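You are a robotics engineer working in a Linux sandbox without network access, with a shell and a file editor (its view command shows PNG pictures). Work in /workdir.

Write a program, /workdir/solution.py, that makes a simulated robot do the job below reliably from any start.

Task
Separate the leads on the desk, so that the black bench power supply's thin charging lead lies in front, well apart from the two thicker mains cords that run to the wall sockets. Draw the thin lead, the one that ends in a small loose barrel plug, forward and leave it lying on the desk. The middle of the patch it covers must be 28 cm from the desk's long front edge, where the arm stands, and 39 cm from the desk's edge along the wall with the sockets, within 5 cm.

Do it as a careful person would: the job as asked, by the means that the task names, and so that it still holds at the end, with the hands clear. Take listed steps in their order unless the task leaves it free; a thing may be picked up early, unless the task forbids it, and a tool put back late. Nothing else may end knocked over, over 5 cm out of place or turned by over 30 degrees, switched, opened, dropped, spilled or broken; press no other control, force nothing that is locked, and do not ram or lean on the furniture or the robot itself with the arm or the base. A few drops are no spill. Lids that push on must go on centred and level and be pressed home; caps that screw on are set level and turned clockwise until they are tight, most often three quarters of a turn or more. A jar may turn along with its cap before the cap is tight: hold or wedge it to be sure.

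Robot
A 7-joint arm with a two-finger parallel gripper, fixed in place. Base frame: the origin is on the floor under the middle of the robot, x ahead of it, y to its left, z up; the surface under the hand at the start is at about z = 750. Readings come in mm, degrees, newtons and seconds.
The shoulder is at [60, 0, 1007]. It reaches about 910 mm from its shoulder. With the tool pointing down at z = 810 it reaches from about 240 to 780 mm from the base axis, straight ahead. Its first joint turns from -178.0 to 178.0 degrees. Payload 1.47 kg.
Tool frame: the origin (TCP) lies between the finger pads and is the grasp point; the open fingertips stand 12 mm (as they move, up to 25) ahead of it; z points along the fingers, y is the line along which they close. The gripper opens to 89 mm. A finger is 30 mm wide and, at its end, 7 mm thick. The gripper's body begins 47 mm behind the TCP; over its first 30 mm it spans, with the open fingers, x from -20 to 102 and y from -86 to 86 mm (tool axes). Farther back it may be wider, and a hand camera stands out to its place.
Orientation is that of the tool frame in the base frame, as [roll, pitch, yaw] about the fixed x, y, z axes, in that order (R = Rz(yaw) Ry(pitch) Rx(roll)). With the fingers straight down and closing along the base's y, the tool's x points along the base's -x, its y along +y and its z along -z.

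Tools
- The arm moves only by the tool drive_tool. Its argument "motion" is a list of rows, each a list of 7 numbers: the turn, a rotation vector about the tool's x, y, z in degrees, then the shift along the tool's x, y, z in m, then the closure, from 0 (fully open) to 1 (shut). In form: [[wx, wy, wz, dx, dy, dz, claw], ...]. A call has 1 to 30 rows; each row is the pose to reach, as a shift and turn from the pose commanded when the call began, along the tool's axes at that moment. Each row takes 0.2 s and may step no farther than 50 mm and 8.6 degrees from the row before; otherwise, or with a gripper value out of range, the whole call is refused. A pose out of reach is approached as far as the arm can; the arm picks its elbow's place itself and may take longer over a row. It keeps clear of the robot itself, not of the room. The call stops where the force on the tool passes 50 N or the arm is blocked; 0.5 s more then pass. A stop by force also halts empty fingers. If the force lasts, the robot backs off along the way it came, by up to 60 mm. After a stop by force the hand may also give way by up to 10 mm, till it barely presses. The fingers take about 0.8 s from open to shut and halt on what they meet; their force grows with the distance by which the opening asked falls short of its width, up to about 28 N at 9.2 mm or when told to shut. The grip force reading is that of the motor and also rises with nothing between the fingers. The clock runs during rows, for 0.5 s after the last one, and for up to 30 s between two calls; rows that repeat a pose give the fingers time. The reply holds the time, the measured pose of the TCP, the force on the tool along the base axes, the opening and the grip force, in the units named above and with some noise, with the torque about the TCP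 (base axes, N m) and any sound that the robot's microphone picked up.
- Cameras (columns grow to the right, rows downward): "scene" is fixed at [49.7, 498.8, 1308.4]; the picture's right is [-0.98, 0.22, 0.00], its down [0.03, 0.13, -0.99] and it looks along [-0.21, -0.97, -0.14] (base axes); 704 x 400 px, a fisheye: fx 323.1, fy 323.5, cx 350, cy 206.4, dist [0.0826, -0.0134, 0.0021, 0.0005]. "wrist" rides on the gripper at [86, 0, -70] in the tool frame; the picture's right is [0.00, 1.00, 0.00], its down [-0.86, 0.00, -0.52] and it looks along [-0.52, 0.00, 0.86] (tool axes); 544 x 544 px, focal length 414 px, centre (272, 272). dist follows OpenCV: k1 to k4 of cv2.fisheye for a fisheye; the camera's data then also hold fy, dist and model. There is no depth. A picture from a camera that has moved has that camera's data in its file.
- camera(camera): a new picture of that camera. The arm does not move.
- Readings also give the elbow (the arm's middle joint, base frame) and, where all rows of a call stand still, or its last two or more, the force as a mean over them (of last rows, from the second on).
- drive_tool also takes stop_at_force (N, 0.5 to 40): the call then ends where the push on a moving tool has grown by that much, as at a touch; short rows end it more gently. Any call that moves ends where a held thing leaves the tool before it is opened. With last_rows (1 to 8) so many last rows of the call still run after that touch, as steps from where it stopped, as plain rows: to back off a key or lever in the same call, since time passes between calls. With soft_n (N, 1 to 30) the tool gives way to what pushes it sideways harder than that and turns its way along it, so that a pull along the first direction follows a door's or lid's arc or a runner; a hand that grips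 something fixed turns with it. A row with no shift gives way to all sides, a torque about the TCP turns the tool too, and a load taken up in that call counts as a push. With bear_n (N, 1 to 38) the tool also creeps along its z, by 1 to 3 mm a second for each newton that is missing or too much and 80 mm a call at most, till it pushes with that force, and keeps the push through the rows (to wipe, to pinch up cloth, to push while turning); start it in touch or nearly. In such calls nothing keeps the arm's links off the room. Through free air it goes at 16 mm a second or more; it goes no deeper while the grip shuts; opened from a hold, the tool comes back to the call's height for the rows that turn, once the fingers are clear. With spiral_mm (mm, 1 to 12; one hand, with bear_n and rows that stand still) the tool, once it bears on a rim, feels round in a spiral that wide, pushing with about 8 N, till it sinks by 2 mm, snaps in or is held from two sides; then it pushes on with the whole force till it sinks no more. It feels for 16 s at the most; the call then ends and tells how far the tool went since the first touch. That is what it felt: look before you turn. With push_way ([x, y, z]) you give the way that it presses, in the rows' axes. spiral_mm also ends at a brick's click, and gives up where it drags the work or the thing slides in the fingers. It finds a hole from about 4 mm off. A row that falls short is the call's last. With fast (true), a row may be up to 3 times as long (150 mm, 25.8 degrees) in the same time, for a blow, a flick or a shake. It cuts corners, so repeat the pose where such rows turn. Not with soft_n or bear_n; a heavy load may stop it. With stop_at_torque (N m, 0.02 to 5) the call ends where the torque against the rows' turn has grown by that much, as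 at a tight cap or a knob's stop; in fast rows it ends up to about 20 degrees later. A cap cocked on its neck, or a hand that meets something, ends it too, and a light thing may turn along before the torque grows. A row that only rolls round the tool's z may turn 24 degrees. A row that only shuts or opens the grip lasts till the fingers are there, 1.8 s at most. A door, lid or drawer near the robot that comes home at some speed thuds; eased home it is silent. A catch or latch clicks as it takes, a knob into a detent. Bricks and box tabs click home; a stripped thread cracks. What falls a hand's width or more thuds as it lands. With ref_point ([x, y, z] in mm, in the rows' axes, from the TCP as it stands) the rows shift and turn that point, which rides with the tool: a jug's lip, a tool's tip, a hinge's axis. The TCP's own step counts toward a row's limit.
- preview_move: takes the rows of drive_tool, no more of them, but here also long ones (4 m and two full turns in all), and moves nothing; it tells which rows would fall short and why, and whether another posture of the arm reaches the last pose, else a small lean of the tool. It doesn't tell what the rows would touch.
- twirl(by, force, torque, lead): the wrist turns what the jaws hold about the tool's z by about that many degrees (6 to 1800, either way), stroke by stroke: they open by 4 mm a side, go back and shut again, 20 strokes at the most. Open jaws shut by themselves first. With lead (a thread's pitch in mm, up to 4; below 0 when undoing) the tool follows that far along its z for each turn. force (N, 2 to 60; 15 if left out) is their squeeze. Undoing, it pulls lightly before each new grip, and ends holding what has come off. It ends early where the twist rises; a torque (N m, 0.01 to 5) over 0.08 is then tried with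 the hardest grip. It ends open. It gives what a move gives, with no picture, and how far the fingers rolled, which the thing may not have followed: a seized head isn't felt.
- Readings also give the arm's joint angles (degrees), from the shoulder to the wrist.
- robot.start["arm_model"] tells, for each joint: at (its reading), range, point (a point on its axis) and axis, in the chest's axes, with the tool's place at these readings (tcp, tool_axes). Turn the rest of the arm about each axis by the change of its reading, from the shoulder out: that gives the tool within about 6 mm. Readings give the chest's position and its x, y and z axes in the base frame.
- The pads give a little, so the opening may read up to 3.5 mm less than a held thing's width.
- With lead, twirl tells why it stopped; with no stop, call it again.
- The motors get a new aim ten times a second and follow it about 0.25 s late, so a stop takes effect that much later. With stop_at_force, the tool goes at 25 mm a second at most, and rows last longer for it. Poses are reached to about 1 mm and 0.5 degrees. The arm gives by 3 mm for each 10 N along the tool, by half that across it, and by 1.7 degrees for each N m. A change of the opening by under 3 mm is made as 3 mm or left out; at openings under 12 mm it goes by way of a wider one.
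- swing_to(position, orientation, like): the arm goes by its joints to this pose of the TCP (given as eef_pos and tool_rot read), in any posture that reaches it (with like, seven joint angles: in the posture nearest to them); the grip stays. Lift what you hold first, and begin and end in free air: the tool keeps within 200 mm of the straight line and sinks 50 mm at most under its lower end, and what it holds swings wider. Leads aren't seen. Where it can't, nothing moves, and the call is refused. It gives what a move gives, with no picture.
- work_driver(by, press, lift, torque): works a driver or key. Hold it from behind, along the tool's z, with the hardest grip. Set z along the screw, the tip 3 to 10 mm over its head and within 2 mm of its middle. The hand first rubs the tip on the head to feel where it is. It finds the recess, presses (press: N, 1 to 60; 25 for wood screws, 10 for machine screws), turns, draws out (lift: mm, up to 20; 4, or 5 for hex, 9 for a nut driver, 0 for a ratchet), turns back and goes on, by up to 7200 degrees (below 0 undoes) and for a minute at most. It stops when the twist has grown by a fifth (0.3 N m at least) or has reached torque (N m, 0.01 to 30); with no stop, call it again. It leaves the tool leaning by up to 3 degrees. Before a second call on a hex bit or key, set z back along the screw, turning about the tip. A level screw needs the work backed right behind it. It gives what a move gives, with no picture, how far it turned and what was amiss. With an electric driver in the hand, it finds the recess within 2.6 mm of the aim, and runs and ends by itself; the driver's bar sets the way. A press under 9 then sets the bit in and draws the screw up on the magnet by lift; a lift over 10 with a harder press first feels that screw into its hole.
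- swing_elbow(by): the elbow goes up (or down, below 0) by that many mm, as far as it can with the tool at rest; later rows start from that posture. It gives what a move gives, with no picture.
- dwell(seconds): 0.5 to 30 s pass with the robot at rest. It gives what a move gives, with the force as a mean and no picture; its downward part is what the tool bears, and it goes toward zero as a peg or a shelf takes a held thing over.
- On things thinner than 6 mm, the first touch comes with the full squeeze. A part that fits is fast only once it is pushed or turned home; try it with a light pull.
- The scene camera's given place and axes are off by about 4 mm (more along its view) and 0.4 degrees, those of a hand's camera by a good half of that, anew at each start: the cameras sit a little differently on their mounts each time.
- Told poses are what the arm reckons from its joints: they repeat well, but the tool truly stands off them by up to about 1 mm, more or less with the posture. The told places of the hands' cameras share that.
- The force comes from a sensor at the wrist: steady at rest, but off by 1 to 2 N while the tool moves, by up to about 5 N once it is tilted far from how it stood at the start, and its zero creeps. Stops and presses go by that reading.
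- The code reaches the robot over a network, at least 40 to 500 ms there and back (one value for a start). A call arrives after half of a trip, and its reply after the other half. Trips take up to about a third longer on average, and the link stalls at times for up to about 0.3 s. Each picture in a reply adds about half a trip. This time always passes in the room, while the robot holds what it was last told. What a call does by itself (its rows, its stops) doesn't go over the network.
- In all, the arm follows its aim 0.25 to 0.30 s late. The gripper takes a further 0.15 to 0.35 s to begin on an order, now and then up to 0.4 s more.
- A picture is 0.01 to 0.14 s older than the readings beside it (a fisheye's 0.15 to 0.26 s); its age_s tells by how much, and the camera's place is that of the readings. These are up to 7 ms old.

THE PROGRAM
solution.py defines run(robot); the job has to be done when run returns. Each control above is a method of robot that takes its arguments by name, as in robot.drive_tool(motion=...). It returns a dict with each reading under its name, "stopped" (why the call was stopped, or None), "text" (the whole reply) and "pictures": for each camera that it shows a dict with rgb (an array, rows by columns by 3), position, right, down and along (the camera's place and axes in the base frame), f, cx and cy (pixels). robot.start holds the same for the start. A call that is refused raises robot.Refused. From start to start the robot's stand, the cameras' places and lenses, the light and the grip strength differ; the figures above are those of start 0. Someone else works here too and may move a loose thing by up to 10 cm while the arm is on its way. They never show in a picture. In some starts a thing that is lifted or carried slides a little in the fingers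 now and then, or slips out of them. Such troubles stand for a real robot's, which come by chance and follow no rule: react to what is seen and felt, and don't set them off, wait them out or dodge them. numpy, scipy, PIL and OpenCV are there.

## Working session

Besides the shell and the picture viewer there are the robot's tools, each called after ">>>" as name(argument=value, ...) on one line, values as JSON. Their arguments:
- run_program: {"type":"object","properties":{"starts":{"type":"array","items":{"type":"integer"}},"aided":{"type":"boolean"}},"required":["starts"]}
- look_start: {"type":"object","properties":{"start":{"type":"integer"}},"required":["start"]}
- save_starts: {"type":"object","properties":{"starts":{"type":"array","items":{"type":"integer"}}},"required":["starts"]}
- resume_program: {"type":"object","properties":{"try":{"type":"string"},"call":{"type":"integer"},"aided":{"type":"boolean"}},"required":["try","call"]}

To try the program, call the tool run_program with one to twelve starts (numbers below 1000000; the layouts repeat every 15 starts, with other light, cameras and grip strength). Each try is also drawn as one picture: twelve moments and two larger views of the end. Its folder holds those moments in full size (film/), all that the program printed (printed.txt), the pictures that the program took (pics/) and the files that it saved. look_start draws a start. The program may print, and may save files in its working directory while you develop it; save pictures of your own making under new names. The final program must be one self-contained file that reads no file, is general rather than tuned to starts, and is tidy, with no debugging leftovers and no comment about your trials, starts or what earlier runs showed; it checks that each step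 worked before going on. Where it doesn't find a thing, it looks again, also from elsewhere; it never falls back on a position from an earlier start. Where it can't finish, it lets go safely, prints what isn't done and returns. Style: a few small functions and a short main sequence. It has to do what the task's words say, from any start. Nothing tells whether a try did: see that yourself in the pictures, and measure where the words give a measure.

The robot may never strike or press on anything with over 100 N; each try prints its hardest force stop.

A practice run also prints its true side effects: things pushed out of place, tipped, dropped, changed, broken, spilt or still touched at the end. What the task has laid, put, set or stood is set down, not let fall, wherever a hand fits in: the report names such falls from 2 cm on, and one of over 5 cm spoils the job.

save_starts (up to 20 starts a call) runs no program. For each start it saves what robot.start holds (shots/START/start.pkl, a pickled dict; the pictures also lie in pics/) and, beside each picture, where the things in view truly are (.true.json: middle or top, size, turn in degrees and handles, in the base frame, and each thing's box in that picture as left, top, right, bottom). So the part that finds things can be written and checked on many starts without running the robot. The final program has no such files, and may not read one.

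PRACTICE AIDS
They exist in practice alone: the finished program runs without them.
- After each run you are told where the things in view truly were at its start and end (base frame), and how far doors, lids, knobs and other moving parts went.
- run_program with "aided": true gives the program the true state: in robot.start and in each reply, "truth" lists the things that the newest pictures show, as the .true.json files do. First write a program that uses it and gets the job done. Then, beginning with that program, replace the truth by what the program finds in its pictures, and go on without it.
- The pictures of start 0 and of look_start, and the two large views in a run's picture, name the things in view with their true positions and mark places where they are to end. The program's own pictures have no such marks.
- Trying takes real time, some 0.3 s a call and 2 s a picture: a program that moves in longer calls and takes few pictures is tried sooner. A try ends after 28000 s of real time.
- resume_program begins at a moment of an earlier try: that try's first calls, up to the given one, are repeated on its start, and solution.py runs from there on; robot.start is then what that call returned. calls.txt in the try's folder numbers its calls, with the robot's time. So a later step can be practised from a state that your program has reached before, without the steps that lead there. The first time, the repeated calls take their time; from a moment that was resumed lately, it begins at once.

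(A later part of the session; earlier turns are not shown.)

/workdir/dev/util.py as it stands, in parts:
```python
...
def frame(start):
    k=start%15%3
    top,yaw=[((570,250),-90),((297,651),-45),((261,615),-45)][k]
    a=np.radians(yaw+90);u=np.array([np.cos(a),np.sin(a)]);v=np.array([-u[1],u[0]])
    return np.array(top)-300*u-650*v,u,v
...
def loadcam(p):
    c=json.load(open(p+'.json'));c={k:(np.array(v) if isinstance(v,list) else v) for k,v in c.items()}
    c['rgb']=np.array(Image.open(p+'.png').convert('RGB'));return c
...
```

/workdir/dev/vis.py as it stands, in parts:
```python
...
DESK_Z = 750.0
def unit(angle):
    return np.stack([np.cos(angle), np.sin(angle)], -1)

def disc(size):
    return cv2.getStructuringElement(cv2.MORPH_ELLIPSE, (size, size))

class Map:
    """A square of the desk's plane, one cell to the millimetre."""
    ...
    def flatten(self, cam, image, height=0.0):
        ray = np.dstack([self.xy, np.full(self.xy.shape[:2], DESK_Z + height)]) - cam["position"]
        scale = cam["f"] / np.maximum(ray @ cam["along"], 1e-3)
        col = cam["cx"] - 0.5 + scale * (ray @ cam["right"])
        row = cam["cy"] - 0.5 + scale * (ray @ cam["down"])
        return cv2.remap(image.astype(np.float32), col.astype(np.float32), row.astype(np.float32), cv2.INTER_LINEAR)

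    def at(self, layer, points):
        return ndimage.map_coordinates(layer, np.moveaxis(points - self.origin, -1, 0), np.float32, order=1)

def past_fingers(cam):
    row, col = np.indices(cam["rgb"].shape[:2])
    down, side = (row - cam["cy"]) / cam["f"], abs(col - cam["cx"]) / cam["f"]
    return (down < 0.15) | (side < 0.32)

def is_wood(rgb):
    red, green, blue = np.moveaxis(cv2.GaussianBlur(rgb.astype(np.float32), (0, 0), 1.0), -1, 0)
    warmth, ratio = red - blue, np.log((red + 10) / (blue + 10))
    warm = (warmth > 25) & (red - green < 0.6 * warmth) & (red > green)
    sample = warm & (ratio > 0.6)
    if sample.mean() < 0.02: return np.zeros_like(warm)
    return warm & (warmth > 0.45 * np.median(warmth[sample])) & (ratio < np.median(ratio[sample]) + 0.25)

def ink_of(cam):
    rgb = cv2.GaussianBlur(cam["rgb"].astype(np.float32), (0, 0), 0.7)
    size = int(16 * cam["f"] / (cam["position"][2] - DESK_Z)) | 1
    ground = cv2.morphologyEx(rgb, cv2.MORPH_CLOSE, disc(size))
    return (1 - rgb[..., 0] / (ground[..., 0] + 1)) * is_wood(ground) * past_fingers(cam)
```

View /workdir/pics/o.png

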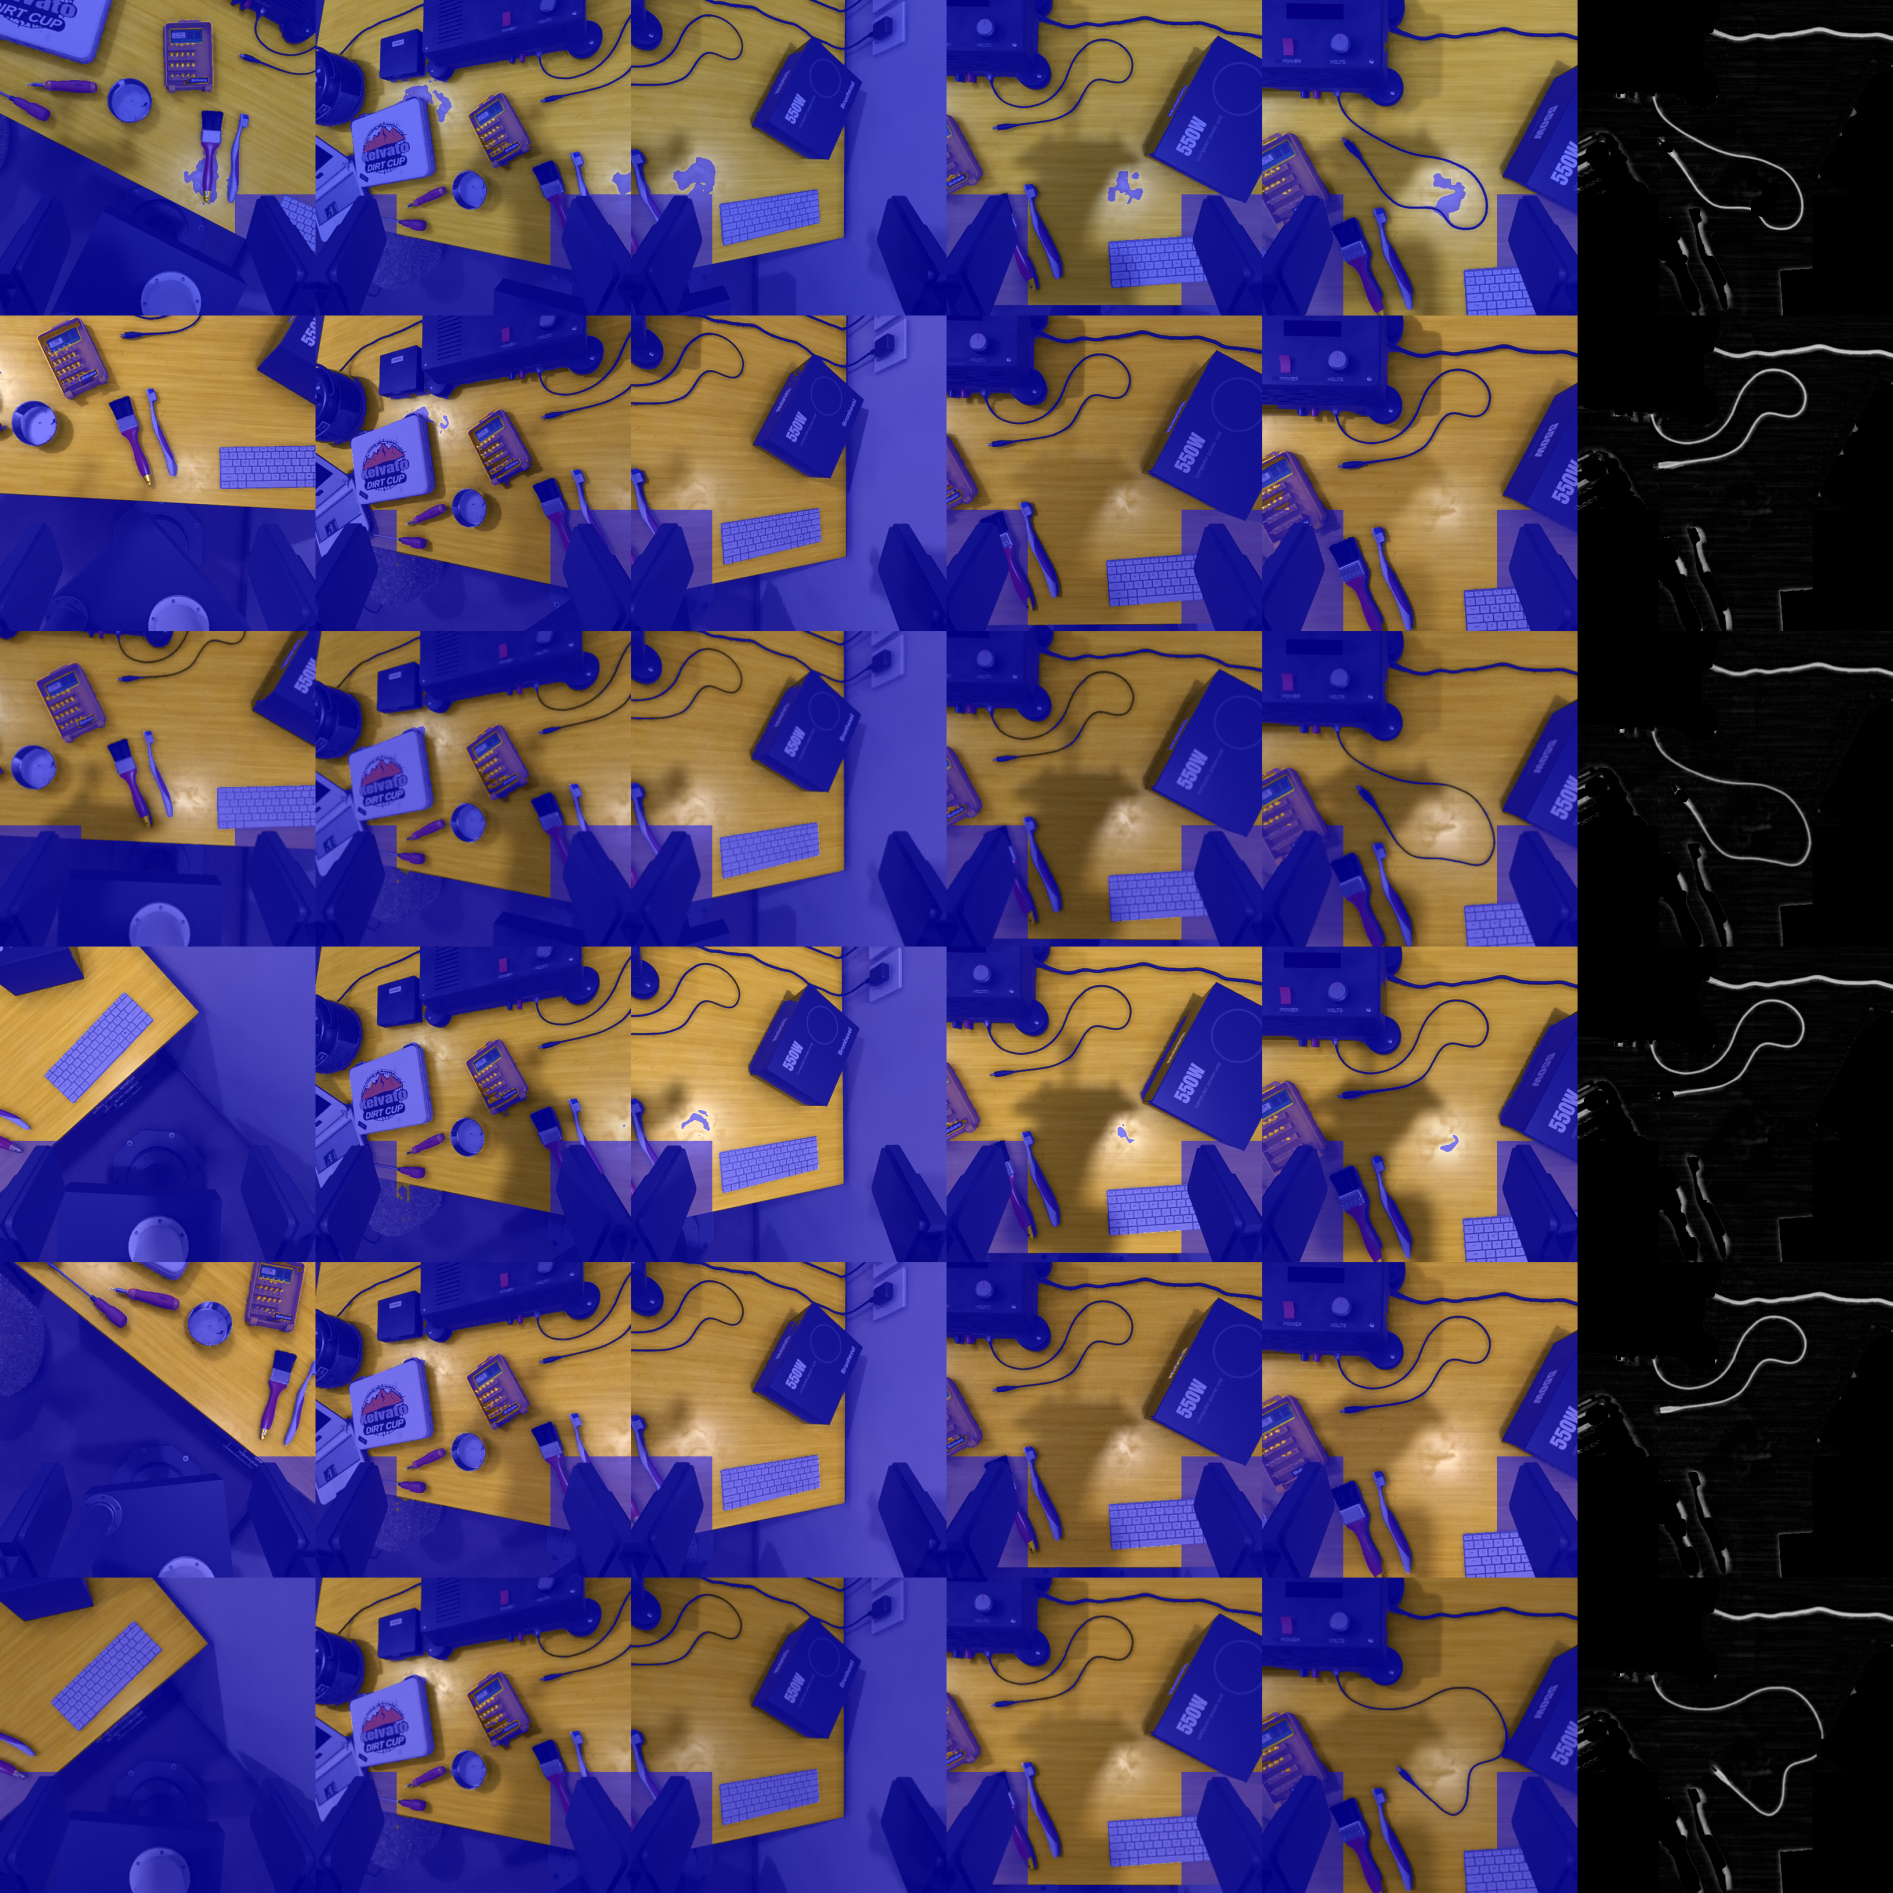

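```bash
cd /workdir/dev; python3 - <<'E'
s=open('vis.py').read()
s=s[:s.index('def ink_of')]
s+='''
def thin_darkness(cam):
    """How much darker each pixel is than the desk on both sides of it, from 0 to 1."""
    rgb = cv2.GaussianBlur(cam["rgb"].astype(np.float32), (0, 0), 0.7)
    size = int(22 * cam["f"] / (cam["position"][2] - DESK_Z)) | 1
    ground = cv2.morphologyEx(rgb, cv2.MORPH_CLOSE, disc(size))
    lit = ground[..., 0] > 0.35 * np.percentile(rgb[..., 0], 75)
    return (1 - rgb[..., 0] / (ground[..., 0] + 1)) * lit * past_fingers(cam)

def follow(area, ink, bare, point, heading):
    """Walk along a dark line to its end, bridging the places where it runs against a thing."""
    path, turns = [point], np.radians(np.arange(-45, 46, 3))
    while len(path) < 300:
        ways = unit(heading + turns)[:, None]
        for gap in (0, 10, 20, 30, 40):
            ahead = area.at(ink, path[-1] + ways * (gap + np.array([[2], [4], [6], [8], [10]])))
            crossed = area.at(bare, path[-1] + ways * np.linspace(0, gap, 10)[:, None])
            score = (ahead.min(1) * (crossed.mean(1) < 0.3) if gap else ahead.mean(1)) - 0.1 * turns ** 2
            if score.max() > 0.3:
                break
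        else:
            break
        heading += turns[score.argmax()]
        path.append(path[-1] + (gap + 4) * unit(heading))
        if len(path) > 12 and np.linalg.norm(path[-8] - path[-1]) < 15:
            break
    return np.array(path)

def resample(line, count):
    run = np.r_[0, np.cumsum(np.linalg.norm(np.diff(line, axis=0), axis=1))]
    return np.stack([np.interp(np.linspace(0, run[-1], count), run, c) for c in line.T], -1)

def length(line):
    return np.linalg.norm(np.diff(line, axis=0), axis=1).sum()

def headings(line):
    step = np.gradient(line, axis=0)
    return np.unwrap(np.arctan2(step[:, 1], step[:, 0]))

def widths(area, ink, line):
    across = unit(headings(line) + np.pi / 2)[:, None] * np.arange(-8, 9)[:, None]
    return np.maximum(area.at(ink, line[:, None] + across) - 0.1, 0).sum(1) / 0.7

def dark_lines(area, cam):
    """Every long thin dark line in a picture, with its width all along."""
    ink = area.flatten(cam, thin_darkness(cam), 2)
    bare = area.flatten(cam, is_wood(cam["rgb"])) * (ink < 0.25)
    ridge = cv2.GaussianBlur(ink, (0, 0), 1.0)
    left, lines = ridge.copy(), []
    for _ in range(40):
        seed = area.xy[np.unravel_index(left.argmax(), left.shape)]
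        if left.max() < 0.35:
            break
        ways = np.radians(np.arange(0, 180, 5))
        way = ways[area.at(ridge, seed + unit(ways)[:, None] * np.arange(-12, 13, 3)[:, None]).sum(1).argmax()]
        line = np.vstack([follow(area, ridge, bare, seed, way + np.pi)[::-1], follow(area, ridge, bare, seed, way)[1:]])
        cells = (np.vstack([seed, line]) - area.origin)[:, ::-1].round().astype(np.int32)
        cv2.polylines(left, [cells], False, 0, 16)
        if length(line) > 100:
            line = resample(line, int(length(line) / 4))
            lines.append((line, widths(area, ink, line)))
    return lines
'''
s=s.replace('''cells = (np.vstack([seed, line]) - area.origin)''','''cells = (np.vstack([line[:1], line]) - area.origin)''')
open('vis.py','w').write(s)
E
cat > t1.py <<'E'
from util import *; from vis import *
import glob,time
tiles=[]
for i in (0,1,2,15,16,23,31,5):
    fs=sorted(glob.glob(f'../runs/007_start{i}/pics/*wrist.png'))
    o,u,v=frame(i); area=Map(o+300*u+380*v,300)
    for k in (4,7):
        c=loadcam(fs[k][:-4]); t=time.time(); L=dark_lines(area,c); t=time.time()-t
        im=area.flatten(c,c['rgb']).astype(np.uint8)
        for n,(l,w) in enumerate(L):
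            cv2.polylines(im,[(l-area.origin)[:,::-1].round().astype(np.int32)],False,[(0,255,0),(255,0,0),(0,255,255),(255,0,255)][n%4],1)
        print(i,k,round(t,2),[(int(length(l)),round(float(np.median(w)),1),round(float(w[:9].mean()),1),round(float(w[-9:].mean()),1)) for l,w in L])
        tiles.append(cv2.resize(im,(480,480),interpolation=cv2.INTER_AREA))
Image.fromarray(np.vstack([np.hstack(tiles[k:k+4]) for k in range(0,16,4)])).save('../pics/o.png')
E
python3 t1.py
```

```text
0 4 0.1 [(339, 6.7, 6.6, 5.7), (687, 3.4, 4.2, 8.9), (191, 6.8, 6.6, 5.6), (115, 2.5, 3.4, 1.6), (99, 3.1, 2.9, 3.3)]
0 7 0.1 [(679, 3.3, 3.8, 11.1), (323, 6.5, 6.8, 6.1), (179, 6.1, 5.4, 4.9), (129, 5.7, 3.6, 6.1), (105, 2.1, 3.1, 2.4), (131, 5.7, 5.0, 5.3), (119, 3.7, 3.3, 3.8)]
1 4 0.11 [(695, 3.9, 5.2, 9.1), (243, 7.4, 7.0, 6.0), (195, 7.6, 7.4, 6.4), (111, 3.9, 3.5, 4.0), (695, 4.0, 5.2, 9.5), (111, 1.8, 2.1, 2.2), (107, 1.6, 2.1, 2.2), (119, 1.9, 2.2, 2.2)]
1 7 0.1 [(275, 3.8, 3.7, 9.4), (255, 7.1, 6.4, 6.0), (383, 3.6, 3.3, 4.7), (187, 7.2, 6.2, 6.2), (139, 6.5, 4.5, 7.3), (117, 3.3, 4.3, 3.2), (162, 6.6, 7.1, 4.6), (175, 6.8, 4.5, 7.3), (109, 3.1, 2.7, 3.5)]
2 4 0.12 [(247, 7.2, 6.5, 5.5), (695, 3.8, 5.1, 9.2), (195, 7.9, 8.1, 6.9), (107, 4.6, 4.4, 4.8), (111, 7.6, 5.9, 3.2), (101, 7.6, 1.7, 8.2), (695, 3.8, 9.3, 5.2)]
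2 7 0.11 [(255, 6.9, 6.3, 5.4), (691, 3.8, 4.6, 10.2), (191, 7.1, 7.3, 6.3), (131, 7.3, 6.1, 7.8), (115, 4.1, 4.8, 3.9), (695, 3.8, 4.6, 9.7), (151, 7.0, 6.2, 6.6), (171, 3.2, 1.9, 4.0), (163, 4.0, 4.8, 1.3)]
15 4 0.08 [(331, 6.2, 6.5, 5.7), (683, 3.0, 3.9, 8.4), (191, 6.7, 6.0, 5.2), (103, 3.0, 2.7, 3.4)]
15 7 0.09 [(679, 2.9, 3.4, 10.6), (327, 5.9, 6.1, 5.7), (127, 5.3, 4.6, 6.1), (187, 5.0, 5.4, 4.5)]
16 4 0.1 [(687, 3.3, 4.4, 8.0), (251, 6.4, 6.0, 6.4), (199, 5.4, 5.1, 4.0)]
16 7 0.09 [(683, 3.3, 3.6, 9.3), (259, 6.2, 5.9, 6.6), (177, 4.8, 4.8, 4.4), (107, 4.9, 4.3, 5.7)]
23 4 0.08 [(247, 6.4, 5.8, 6.1), (691, 3.1, 4.2, 8.2), (187, 6.2, 5.8, 4.7)]
23 7 0.09 [(687, 3.0, 3.4, 10.4), (259, 6.2, 5.6, 6.5), (115, 5.5, 4.8, 6.3), (187, 5.3, 6.1, 4.4)]
31 4 0.1 [(243, 6.6, 6.5, 5.3), (687, 3.3, 4.2, 8.9), (191, 7.4, 7.3, 5.9), (111, 4.4, 4.1, 4.6), (127, 4.3, 3.1, 4.6)]
31 7 0.09 [(271, 3.3, 3.1, 8.8), (251, 6.5, 6.5, 5.2), (191, 6.9, 6.1, 5.8), (131, 6.3, 4.7, 6.9), (379, 3.1, 2.6, 4.0), (111, 3.4, 4.2, 3.5), (103, 4.1, 4.5, 3.4), (145, 2.9, 4.3, 3.0)]
5 4 0.11 [(695, 3.9, 5.0, 8.9), (243, 7.2, 6.5, 6.5), (191, 7.1, 7.2, 5.8), (109, 7.1, 5.6, 3.0), (101, 6.8, 7.5, 2.0), (115, 1.3, 2.7, 1.9), (107, 3.4, 3.2, 3.7)]
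5 7 0.11 [(691, 3.7, 4.5, 11.4), (251, 7.0, 6.8, 6.4), (187, 6.4, 5.1, 6.3), (111, 6.7, 5.6, 7.3), (157, 6.5, 3.7, 6.1), (695, 3.7, 4.2, 11.7), (134, 4.0, 4.2, 3.2), (121, 3.0, 2.9, 3.4), (121, 6.1, 5.4, 5.2)]
```

View /workdir/pics/o.png

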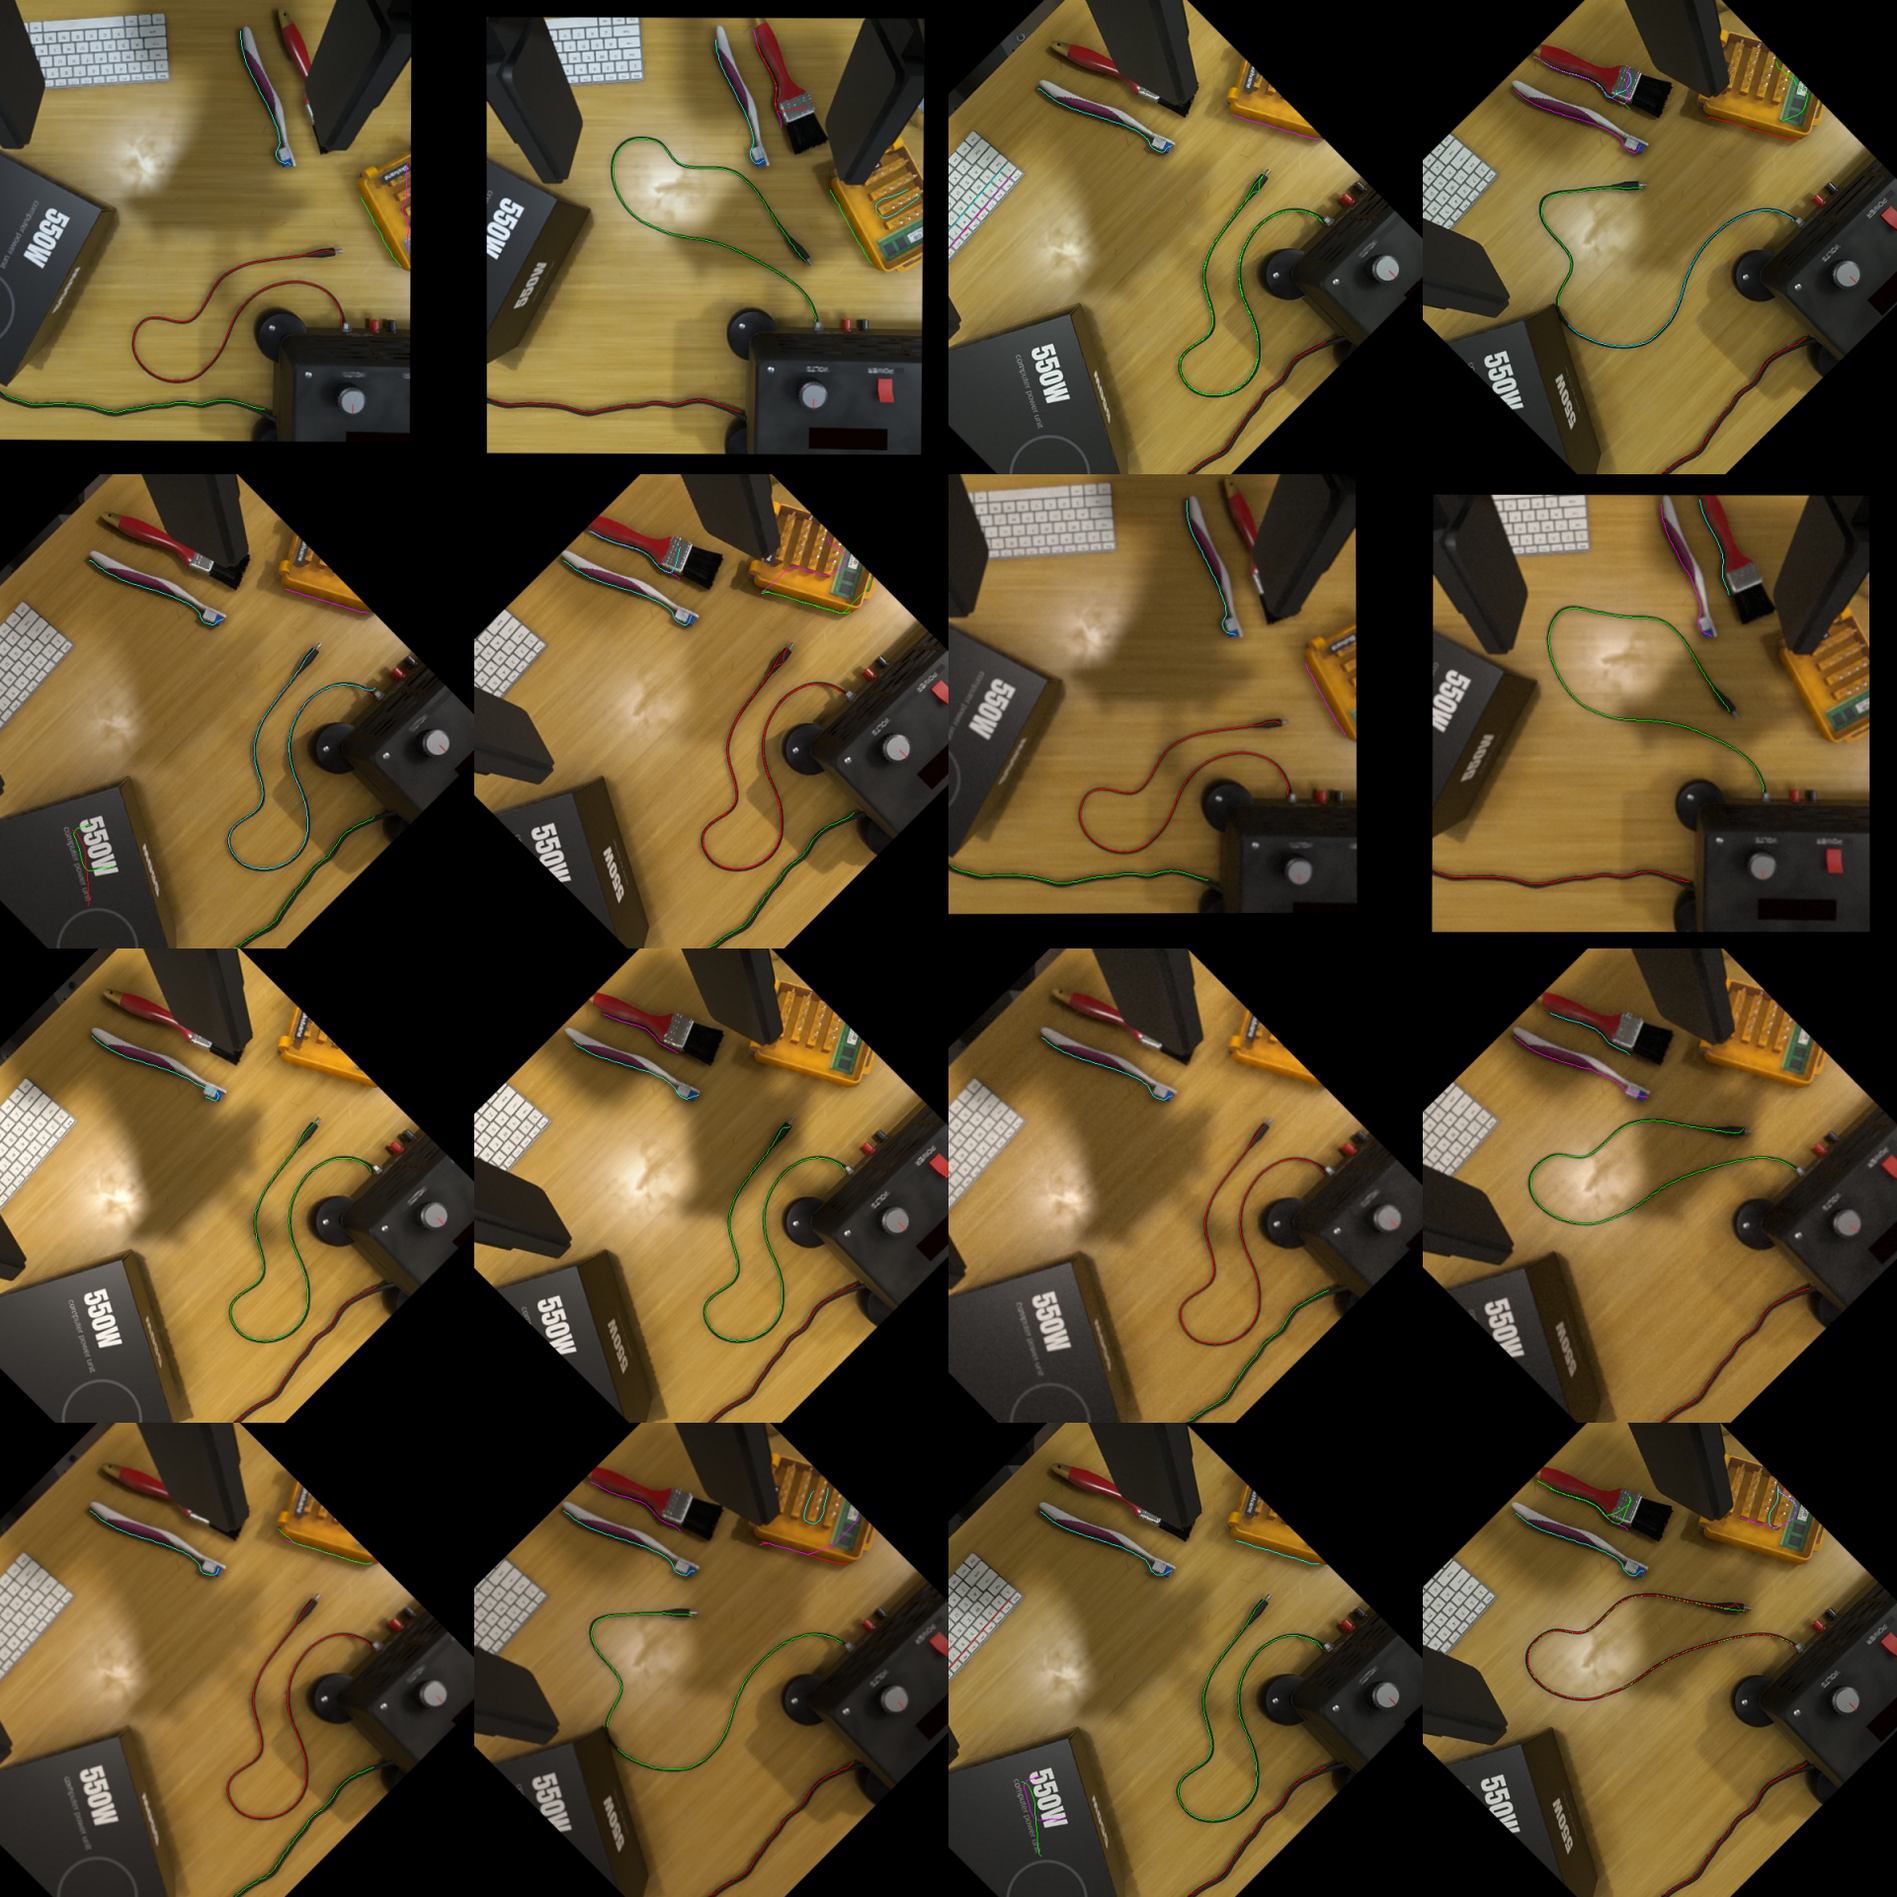

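```bash
cd /workdir/dev; python3 - <<'E'
s=open('vis.py').read()
a=s.index('def follow'); b=s.index('def resample')
s=s[:a]+'''def follow(area, ink, point, heading):
    """Walk along a dark line to its end."""
    path, turns = [point], np.radians(np.arange(-36, 37, 3))
    while len(path) < 300:
        ahead = path[-1] + unit(heading + turns)[:, None] * np.arange(2, 11, 2)[:, None]
        score = area.at(ink, ahead).mean(1) - 0.1 * turns ** 2
        if score.max() < 0.28:
            break
        heading += turns[score.argmax()]
        path.append(path[-1] + 4 * unit(heading))
    return np.array(path)

'''+s[b:s.index('def widths')]+'''
def dark_lines(area, cam):
    """The thin dark lines on the bare desk in a picture, as rows of x, y and width."""
    ink = area.flatten(cam, thin_darkness(cam), 2)
    wood = area.flatten(cam, is_wood(cam["rgb"]))
    ridge = cv2.GaussianBlur(ink, (0, 0), 1.0)
    untraced, lines, ways = ridge.copy(), [], np.radians(np.arange(0, 180, 5))
    while untraced.max() > 0.4:
        seed = area.xy[np.unravel_index(untraced.argmax(), ink.shape)]
        way = ways[area.at(ridge, seed + unit(ways)[:, None] * np.arange(-12, 13, 3)[:, None]).sum(1).argmax()]
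        line = np.vstack([follow(area, ridge, seed, way + np.pi)[::-1], follow(area, ridge, seed, way)])
        cv2.polylines(untraced, [(line - area.origin)[:, ::-1].round().astype(np.int32)], False, 0, 22)
        if length(line) < 60:
            continue
        line = resample(line, int(length(line) / 4))
        across = line[:, None] + unit(headings(line) + np.pi / 2)[:, None] * np.arange(-8, 9)[:, None]
        if area.at(wood, across[:, [0, -1]]).min(1).mean() > 0.6:
            lines.append(np.c_[line, np.maximum(area.at(ink, across) - 0.1, 0).sum(1) / 0.7])
    return lines

def joined(pieces):
    """The longest piece, with those added that carry it on beyond a short hidden stretch."""
    line, *others = sorted(pieces, key=len, reverse=True)
    for other in others:
        pairs = [(a, b) for a in (line, line[::-1]) for b in (other, other[::-1])]
        a, b = min(pairs, key=lambda pair: np.linalg.norm(pair[0][-1, :2] - pair[1][0, :2]))
        if np.linalg.norm(a[-1, :2] - b[0, :2]) < 50 and np.linalg.norm(a[:, :2] - b[len(b) // 2, :2], axis=1).min() > 8:
            line = np.vstack([a, b])
    return line
'''
open('vis.py','w').write(s)
E
cat > t2.py <<'E'
from util import *; from vis import *
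import glob,time,re,ast
data={}
def lead(i,f):
    o,u,v=frame(i); area=Map(o+300*u+380*v,300); c=loadcam(f[:-4]); t=time.time(); L=dark_lines(area,c)
    l=joined([l for l in L if np.median(l[:,2])<5]); 
    if l[:9,2].mean()>l[-9:,2].mean(): l=l[::-1]
    return (l[:,:2]-o)@np.array([u,v]).T,[(len(l)*4,round(float(np.median(l[:,2])),1)) for l in L],round(time.time()-t,2)
for d,i in [('007',0),('007',1),('007',15),('007',23),('007',31),('007',5),('005',9)]:
    fs=sorted(glob.glob(f'../runs/{d}_start{i}/pics/*wrist.png')); txt=open(f'../runs/{d}_start{i}/printed.txt').read()
    tr=[ast.literal_eval(x) for x in re.findall(r"TRUTH (\{'name': 'charging lead.*)",txt)]
    plan=ast.literal_eval(re.search(r'PLAN (.*)',txt)[1]) if d=='007' else ((403,297),-90,(170,310),-90)
    o,u,v=frame(i); out=[]
    for f,t in ((fs[5],tr[0]),(fs[-1],tr[-1])):
        l,info,tt=lead(i,f); out.append(l); c=(np.array(t['centre'][:2])-o)@np.array([u,v]).T
        m=resample(l,171); core=m[:-9]; M=cv2.moments(cv2.convexHull(core.astype(np.float32)))
        print(i,'len',int(length(l)),'true',c.round(),'mean',(core.mean(0)-c).round(),'all',(m.mean(0)-c).round(),'box',((core.max(0)+core.min(0))/2-c).round(),'hull',(np.array([M['m10'],M['m01']])/M['m00']-c).round(),l[0].round(),info,tt)
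    data[i]=(out,plan)
pickle.dump(data,open('drags.pkl','wb'))
E
python3 t2.py
```

```text
0 len 675 true [395. 369.] mean [ 1. -2.] all [-3.  4.] box [ 6. 12.] hull [7. 9.] [403. 512.] [(672, 3.4), (292, 6.1)] 0.07
0 len 679 true [268. 377.] mean [ 0. -2.] all [3. 4.] box [22.  6.] hull [6. 1.] [406. 511.] [(680, 3.3), (324, 6.5)] 0.07
1 len 687 true [394. 369.] mean [ 2. -1.] all [-2.  5.] box [ 7. 14.] hull [ 8. 10.] [402. 517.] [(688, 3.9), (256, 6.7)] 0.07
1 len 687 true [300. 335.] mean [ 1. -1.] all [-3.  2.] box [-16.  33.] hull [ 3. 14.] [405. 514.] [(276, 3.8), (256, 7.1), (384, 3.6)] 0.07
15 len 675 true [395. 369.] mean [-2. -4.] all [-6.  2.] box [ 2. 10.] hull [4. 7.] [400. 509.] [(676, 3.0), (296, 5.7)] 0.07
15 len 683 true [266. 364.] mean [-4. -4.] all [-2.  1.] box [19. 11.] hull [1. 0.] [401. 510.] [(684, 2.9), (324, 5.9)] 0.06
23 len 679 true [395. 369.] mean [ 1. -2.] all [-3.  5.] box [ 6. 13.] hull [ 7. 10.] [401. 515.] [(268, 5.8), (676, 3.1)] 0.06
23 len 691 true [268. 376.] mean [-0.  1.] all [2. 7.] box [23.  9.] hull [6. 5.] [409. 514.] [(692, 2.9), (260, 6.2)] 0.06
31 len 679 true [394. 369.] mean [-0. -4.] all [-5.  2.] box [ 4. 10.] hull [5. 7.] [398. 512.] [(676, 3.2), (260, 6.1)] 0.07
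31 len 686 true [301. 335.] mean [-1. -4.] all [-5. -1.] box [-18.  30.] hull [ 1. 11.] [405. 511.] [(272, 3.3), (248, 6.5), (384, 3.1)] 0.07
5 len 691 true [395. 369.] mean [ 1. -4.] all [-3.  2.] box [6. 9.] hull [7. 8.] [406. 511.] [(688, 3.8), (260, 6.5)] 0.07
5 len 691 true [267. 377.] mean [-1. -3.] all [2. 3.] box [22.  5.] hull [5. 0.] [407. 512.] [(692, 3.7), (248, 7.0)] 0.07
9 len 683 true [395. 369.] mean [ 0. -4.] all [-4.  3.] box [5. 9.] hull [6. 8.] [405. 509.] [(300, 6.7), (684, 4.0)] 0.07
9 len 687 true [269. 371.] mean [-2. -4.] all [0. 2.] box [19.  9.] hull [ 4. -0.] [404. 510.] [(688, 3.8), (308, 7.2)] 0.07
```

```bash
cd /workdir/dev; cat > rod.py <<'E'
from vis import *
NODES=35
def link_angles(line):
    step=np.diff(line,axis=0); return np.unwrap(np.arctan2(step[:,1],step[:,0]))
def simulate(lead,rest,hold,shift,turn,K=2e5,plug=2.0,steps=10,iters=5,base=1.0,eps=0.5,rel=2):
    n=len(lead)-1; link=length(lead)/n; B=len(hold)
    angle=np.tile(link_angles(lead),(B,1))
    D=np.eye(n)-np.eye(n,k=-1); D[0]*=base
    spring=K/link*D.T@D
    rest=rest+2*np.pi*np.round((angle[0,0]-rest[0])/(2*np.pi))
    later=np.maximum.outer(np.arange(n),np.arange(n))
    rub=np.full(n,link); rub[-2:]*=plug
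    nodes=lambda a: lead[0]+link*np.cumsum(unit(a),1)
    tail=lambda x: np.cumsum(x[:,::-1],1)[:,::-1]
    X0=nodes(angle); held=abs(np.arange(n)+1-hold[:,None]-.5)<1   # nodes hold, hold+1
    mid=(X0*held[...,None]).sum(1,keepdims=True)/2
    out=[X0]
    for k in range(1,steps+rel+1):
        f=min(k/steps,1); h=held&(k<=steps); before=out[-1]
        c,s=np.cos(f*turn)[:,None],np.sin(f*turn)[:,None]; d=X0-mid
        aim=np.where(h[...,None],mid+f*shift[:,None]+np.stack([c*d[...,0]-s*d[...,1],s*d[...,0]+c*d[...,1]],-1),before)
        for it in range(iters):
            off=nodes(angle)-aim
            w=np.where(h,2000.,rub/np.maximum(np.linalg.norm(off,axis=-1),eps if it else 5))
            H=link**2*np.cos(angle[:,None]-angle[...,None])*tail(w)[:,later]+spring
            g=link*(unit(angle+np.pi/2)*tail(w[...,None]*off)).sum(-1)+(angle-rest)@spring
            dl=np.linalg.solve(H,g[...,None])[...,0]
            angle=angle-dl*np.minimum(1,.4/abs(dl).max(1,keepdims=True).clip(1e-9))
        out.append(nodes(angle))
    return np.array(out)
E
cat > t3.py <<'E'
from rod import *; import pickle,time
from PIL import Image
data=pickle.load(open('drags.pkl','rb'))
def prep(l): return resample(ndimage.gaussian_filter1d(l,1.5,axis=0,mode='nearest'),NODES)
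def run(i,**kw):
    (a,b),(g,gy,t,ty)=data[i]; a,b=prep(a),prep(b)
    mids=(a[1:]+a[:-1])/2; k=np.argmin(np.linalg.norm(mids-g,axis=1))
    err=(np.radians(gy)-link_angles(a)[k]+np.pi/2)%np.pi-np.pi/2
    X=simulate(a,link_angles(a),np.array([k]),np.array([t])-mids[k],np.array([np.radians(ty-gy)+err]),**kw)[-1,0]
    return a,b,X
if __name__=='__main__':
  for K in (2e4,5e4,1e5,2e5,4e5,8e5):
    for plug in (1,2,4):
        r=[run(i,K=K,plug=plug) for i in (0,1,15,23,9)]
        print(K,plug,[round(float(np.linalg.norm(X-b[1:],axis=1).mean()),1) for a,b,X in r],[tuple(int(x) for x in (X.mean(0)-b[1:].mean(0)).round()) for a,b,X in r])
E
python3 t3.py
```

```text
20000.0 1 [40.3, 46.6, 45.2, 42.4, 48.3] [(30, -14), (33, 24), (35, -3), (32, -16), (39, -3)]
20000.0 2 [38.7, 46.5, 44.7, 41.5, 47.2] [(29, -13), (33, 25), (36, -2), (32, -15), (38, -2)]
20000.0 4 [37.8, 46.5, 43.2, 37.9, 42.3] [(29, -12), (33, 25), (35, -1), (28, -13), (33, 0)]
50000.0 1 [30.7, 38.9, 33.3, 31.9, 34.1] [(21, -12), (27, 22), (28, -3), (22, -14), (28, -2)]
50000.0 2 [29.4, 38.9, 32.4, 30.5, 33.3] [(21, -11), (27, 22), (28, -2), (21, -12), (28, -2)]
50000.0 4 [28.0, 38.8, 31.0, 29.2, 32.9] [(20, -10), (27, 22), (26, -2), (21, -11), (27, -1)]
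100000.0 1 [27.3, 34.8, 26.0, 28.7, 27.1] [(19, -12), (23, 21), (23, -3), (20, -14), (23, -2)]
100000.0 2 [26.1, 34.7, 25.3, 27.5, 26.6] [(18, -11), (23, 21), (22, -2), (19, -13), (23, -2)]
100000.0 4 [24.9, 34.7, 24.5, 26.3, 26.1] [(17, -10), (23, 21), (22, -2), (18, -12), (22, -1)]
200000.0 1 [20.9, 29.5, 18.8, 22.7, 19.9] [(15, -11), (20, 18), (16, -4), (16, -13), (16, -4)]
200000.0 2 [20.0, 29.5, 18.0, 21.8, 19.2] [(14, -10), (20, 18), (16, -3), (15, -12), (16, -3)]
200000.0 4 [20.1, 29.5, 17.9, 21.8, 19.2] [(14, -10), (20, 17), (16, -3), (15, -12), (17, -3)]
400000.0 1 [13.8, 20.6, 12.9, 15.7, 14.3] [(10, -9), (15, 11), (7, -5), (10, -11), (7, -5)]
400000.0 2 [12.0, 20.5, 12.3, 13.9, 13.7] [(8, -8), (15, 11), (7, -4), (9, -9), (7, -4)]
400000.0 4 [11.9, 20.4, 11.6, 13.6, 13.1] [(8, -7), (15, 10), (8, -4), (8, -9), (8, -4)]
800000.0 1 [8.0, 10.3, 10.6, 10.3, 11.7] [(5, -6), (4, 4), (-4, -3), (5, -8), (-4, -3)]
800000.0 2 [6.6, 7.2, 9.8, 8.7, 10.9] [(3, -5), (5, 1), (-3, -3), (4, -7), (-3, -3)]
800000.0 4 [6.8, 6.6, 8.6, 8.6, 9.7] [(3, -4), (5, 0), (-1, -2), (4, -6), (-1, -3)]
```

```bash
cd /workdir/dev; cat > t4.py <<'E'
from t3 import *
def show(tag,**kw):
    r=[run(i,**kw) for i in (0,1,15,23,9)]
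    print(tag,kw,[round(float(np.linalg.norm(X-b[1:],axis=1).mean()),1) for a,b,X in r],[tuple(int(x) for x in (X.mean(0)-b[1:].mean(0)).round()) for a,b,X in r]); return r
for K in (7e5,1e6,1.4e6,2e6):
    for plug in (3,6): show('',K=K,plug=plug)
show('',K=1e6,plug=4,steps=20,iters=10,rel=4)
show('',K=1e6,plug=4,steps=8,iters=3)
show('',K=1e6,plug=4,rel=0)
show('',K=1e6,plug=4,base=3)
r=show('',K=1e6,plug=4)
im=np.full((460,400*5,3),255,np.uint8)
for k,(a,b,X) in enumerate(r):
    for l,c in ((a,(190,190,190)),(b,(0,0,0)),(X,(255,0,0))):
        cv2.polylines(im,[(l[:,::-1]+[400*k-180,-80]).astype(np.int32)],False,c,2)
Image.fromarray(im).save('../pics/o.png')
E
python3 t4.py
```

```text
 {'K': 700000.0, 'plug': 3} [7.5, 9.1, 9.6, 9.4, 10.6] [(4, -5), (8, 2), (0, -3), (5, -7), (0, -3)]
 {'K': 700000.0, 'plug': 6} [7.7, 8.9, 8.4, 9.4, 9.4] [(4, -5), (8, 2), (2, -3), (5, -6), (2, -3)]
 {'K': 1000000.0, 'plug': 3} [5.5, 5.7, 9.1, 7.3, 10.7] [(2, -3), (2, -1), (-5, -1), (2, -5), (-5, -2)]
 {'K': 1000000.0, 'plug': 6} [5.8, 5.5, 7.6, 7.5, 9.1] [(2, -3), (2, -1), (-3, -1), (2, -5), (-3, -2)]
 {'K': 1400000.0, 'plug': 3} [5.1, 10.9, 12.3, 6.5, 14.0] [(0, -1), (-3, -1), (-9, 0), (0, -3), (-10, 0)]
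 {'K': 1400000.0, 'plug': 6} [5.2, 9.8, 10.3, 6.6, 12.0] [(0, -1), (-3, -2), (-6, 0), (1, -3), (-7, 0)]
 {'K': 2000000.0, 'plug': 3} [6.7, 16.1, 16.7, 6.9, 18.1] [(-2, 1), (-6, 2), (-12, 3), (-1, -1), (-14, 2)]
 {'K': 2000000.0, 'plug': 6} [6.8, 13.5, 13.9, 7.1, 15.6] [(-1, 1), (-6, -2), (-9, 2), (-1, -1), (-11, 1)]
 {'K': 1000000.0, 'plug': 4, 'steps': 20, 'iters': 10, 'rel': 4} [5.5, 6.2, 8.7, 7.3, 10.5] [(2, -2), (0, -1), (-4, -1), (2, -4), (-5, -1)]
 {'K': 1000000.0, 'plug': 4, 'steps': 8, 'iters': 3} [6.1, 5.8, 8.0, 7.9, 9.4] [(2, -3), (4, 0), (-2, -1), (3, -5), (-3, -2)]
 {'K': 1000000.0, 'plug': 4, 'rel': 0} [7.0, 5.9, 9.9, 8.2, 11.2] [(0, -4), (0, 1), (-7, -3), (1, -6), (-7, -2)]
 {'K': 1000000.0, 'plug': 4, 'base': 3} [5.8, 5.9, 8.5, 7.6, 10.0] [(2, -3), (2, -2), (-4, -1), (2, -5), (-4, -2)]
 {'K': 1000000.0, 'plug': 4} [5.7, 5.5, 8.5, 7.4, 10.0] [(2, -3), (2, -1), (-4, -1), (2, -5), (-4, -2)]
```

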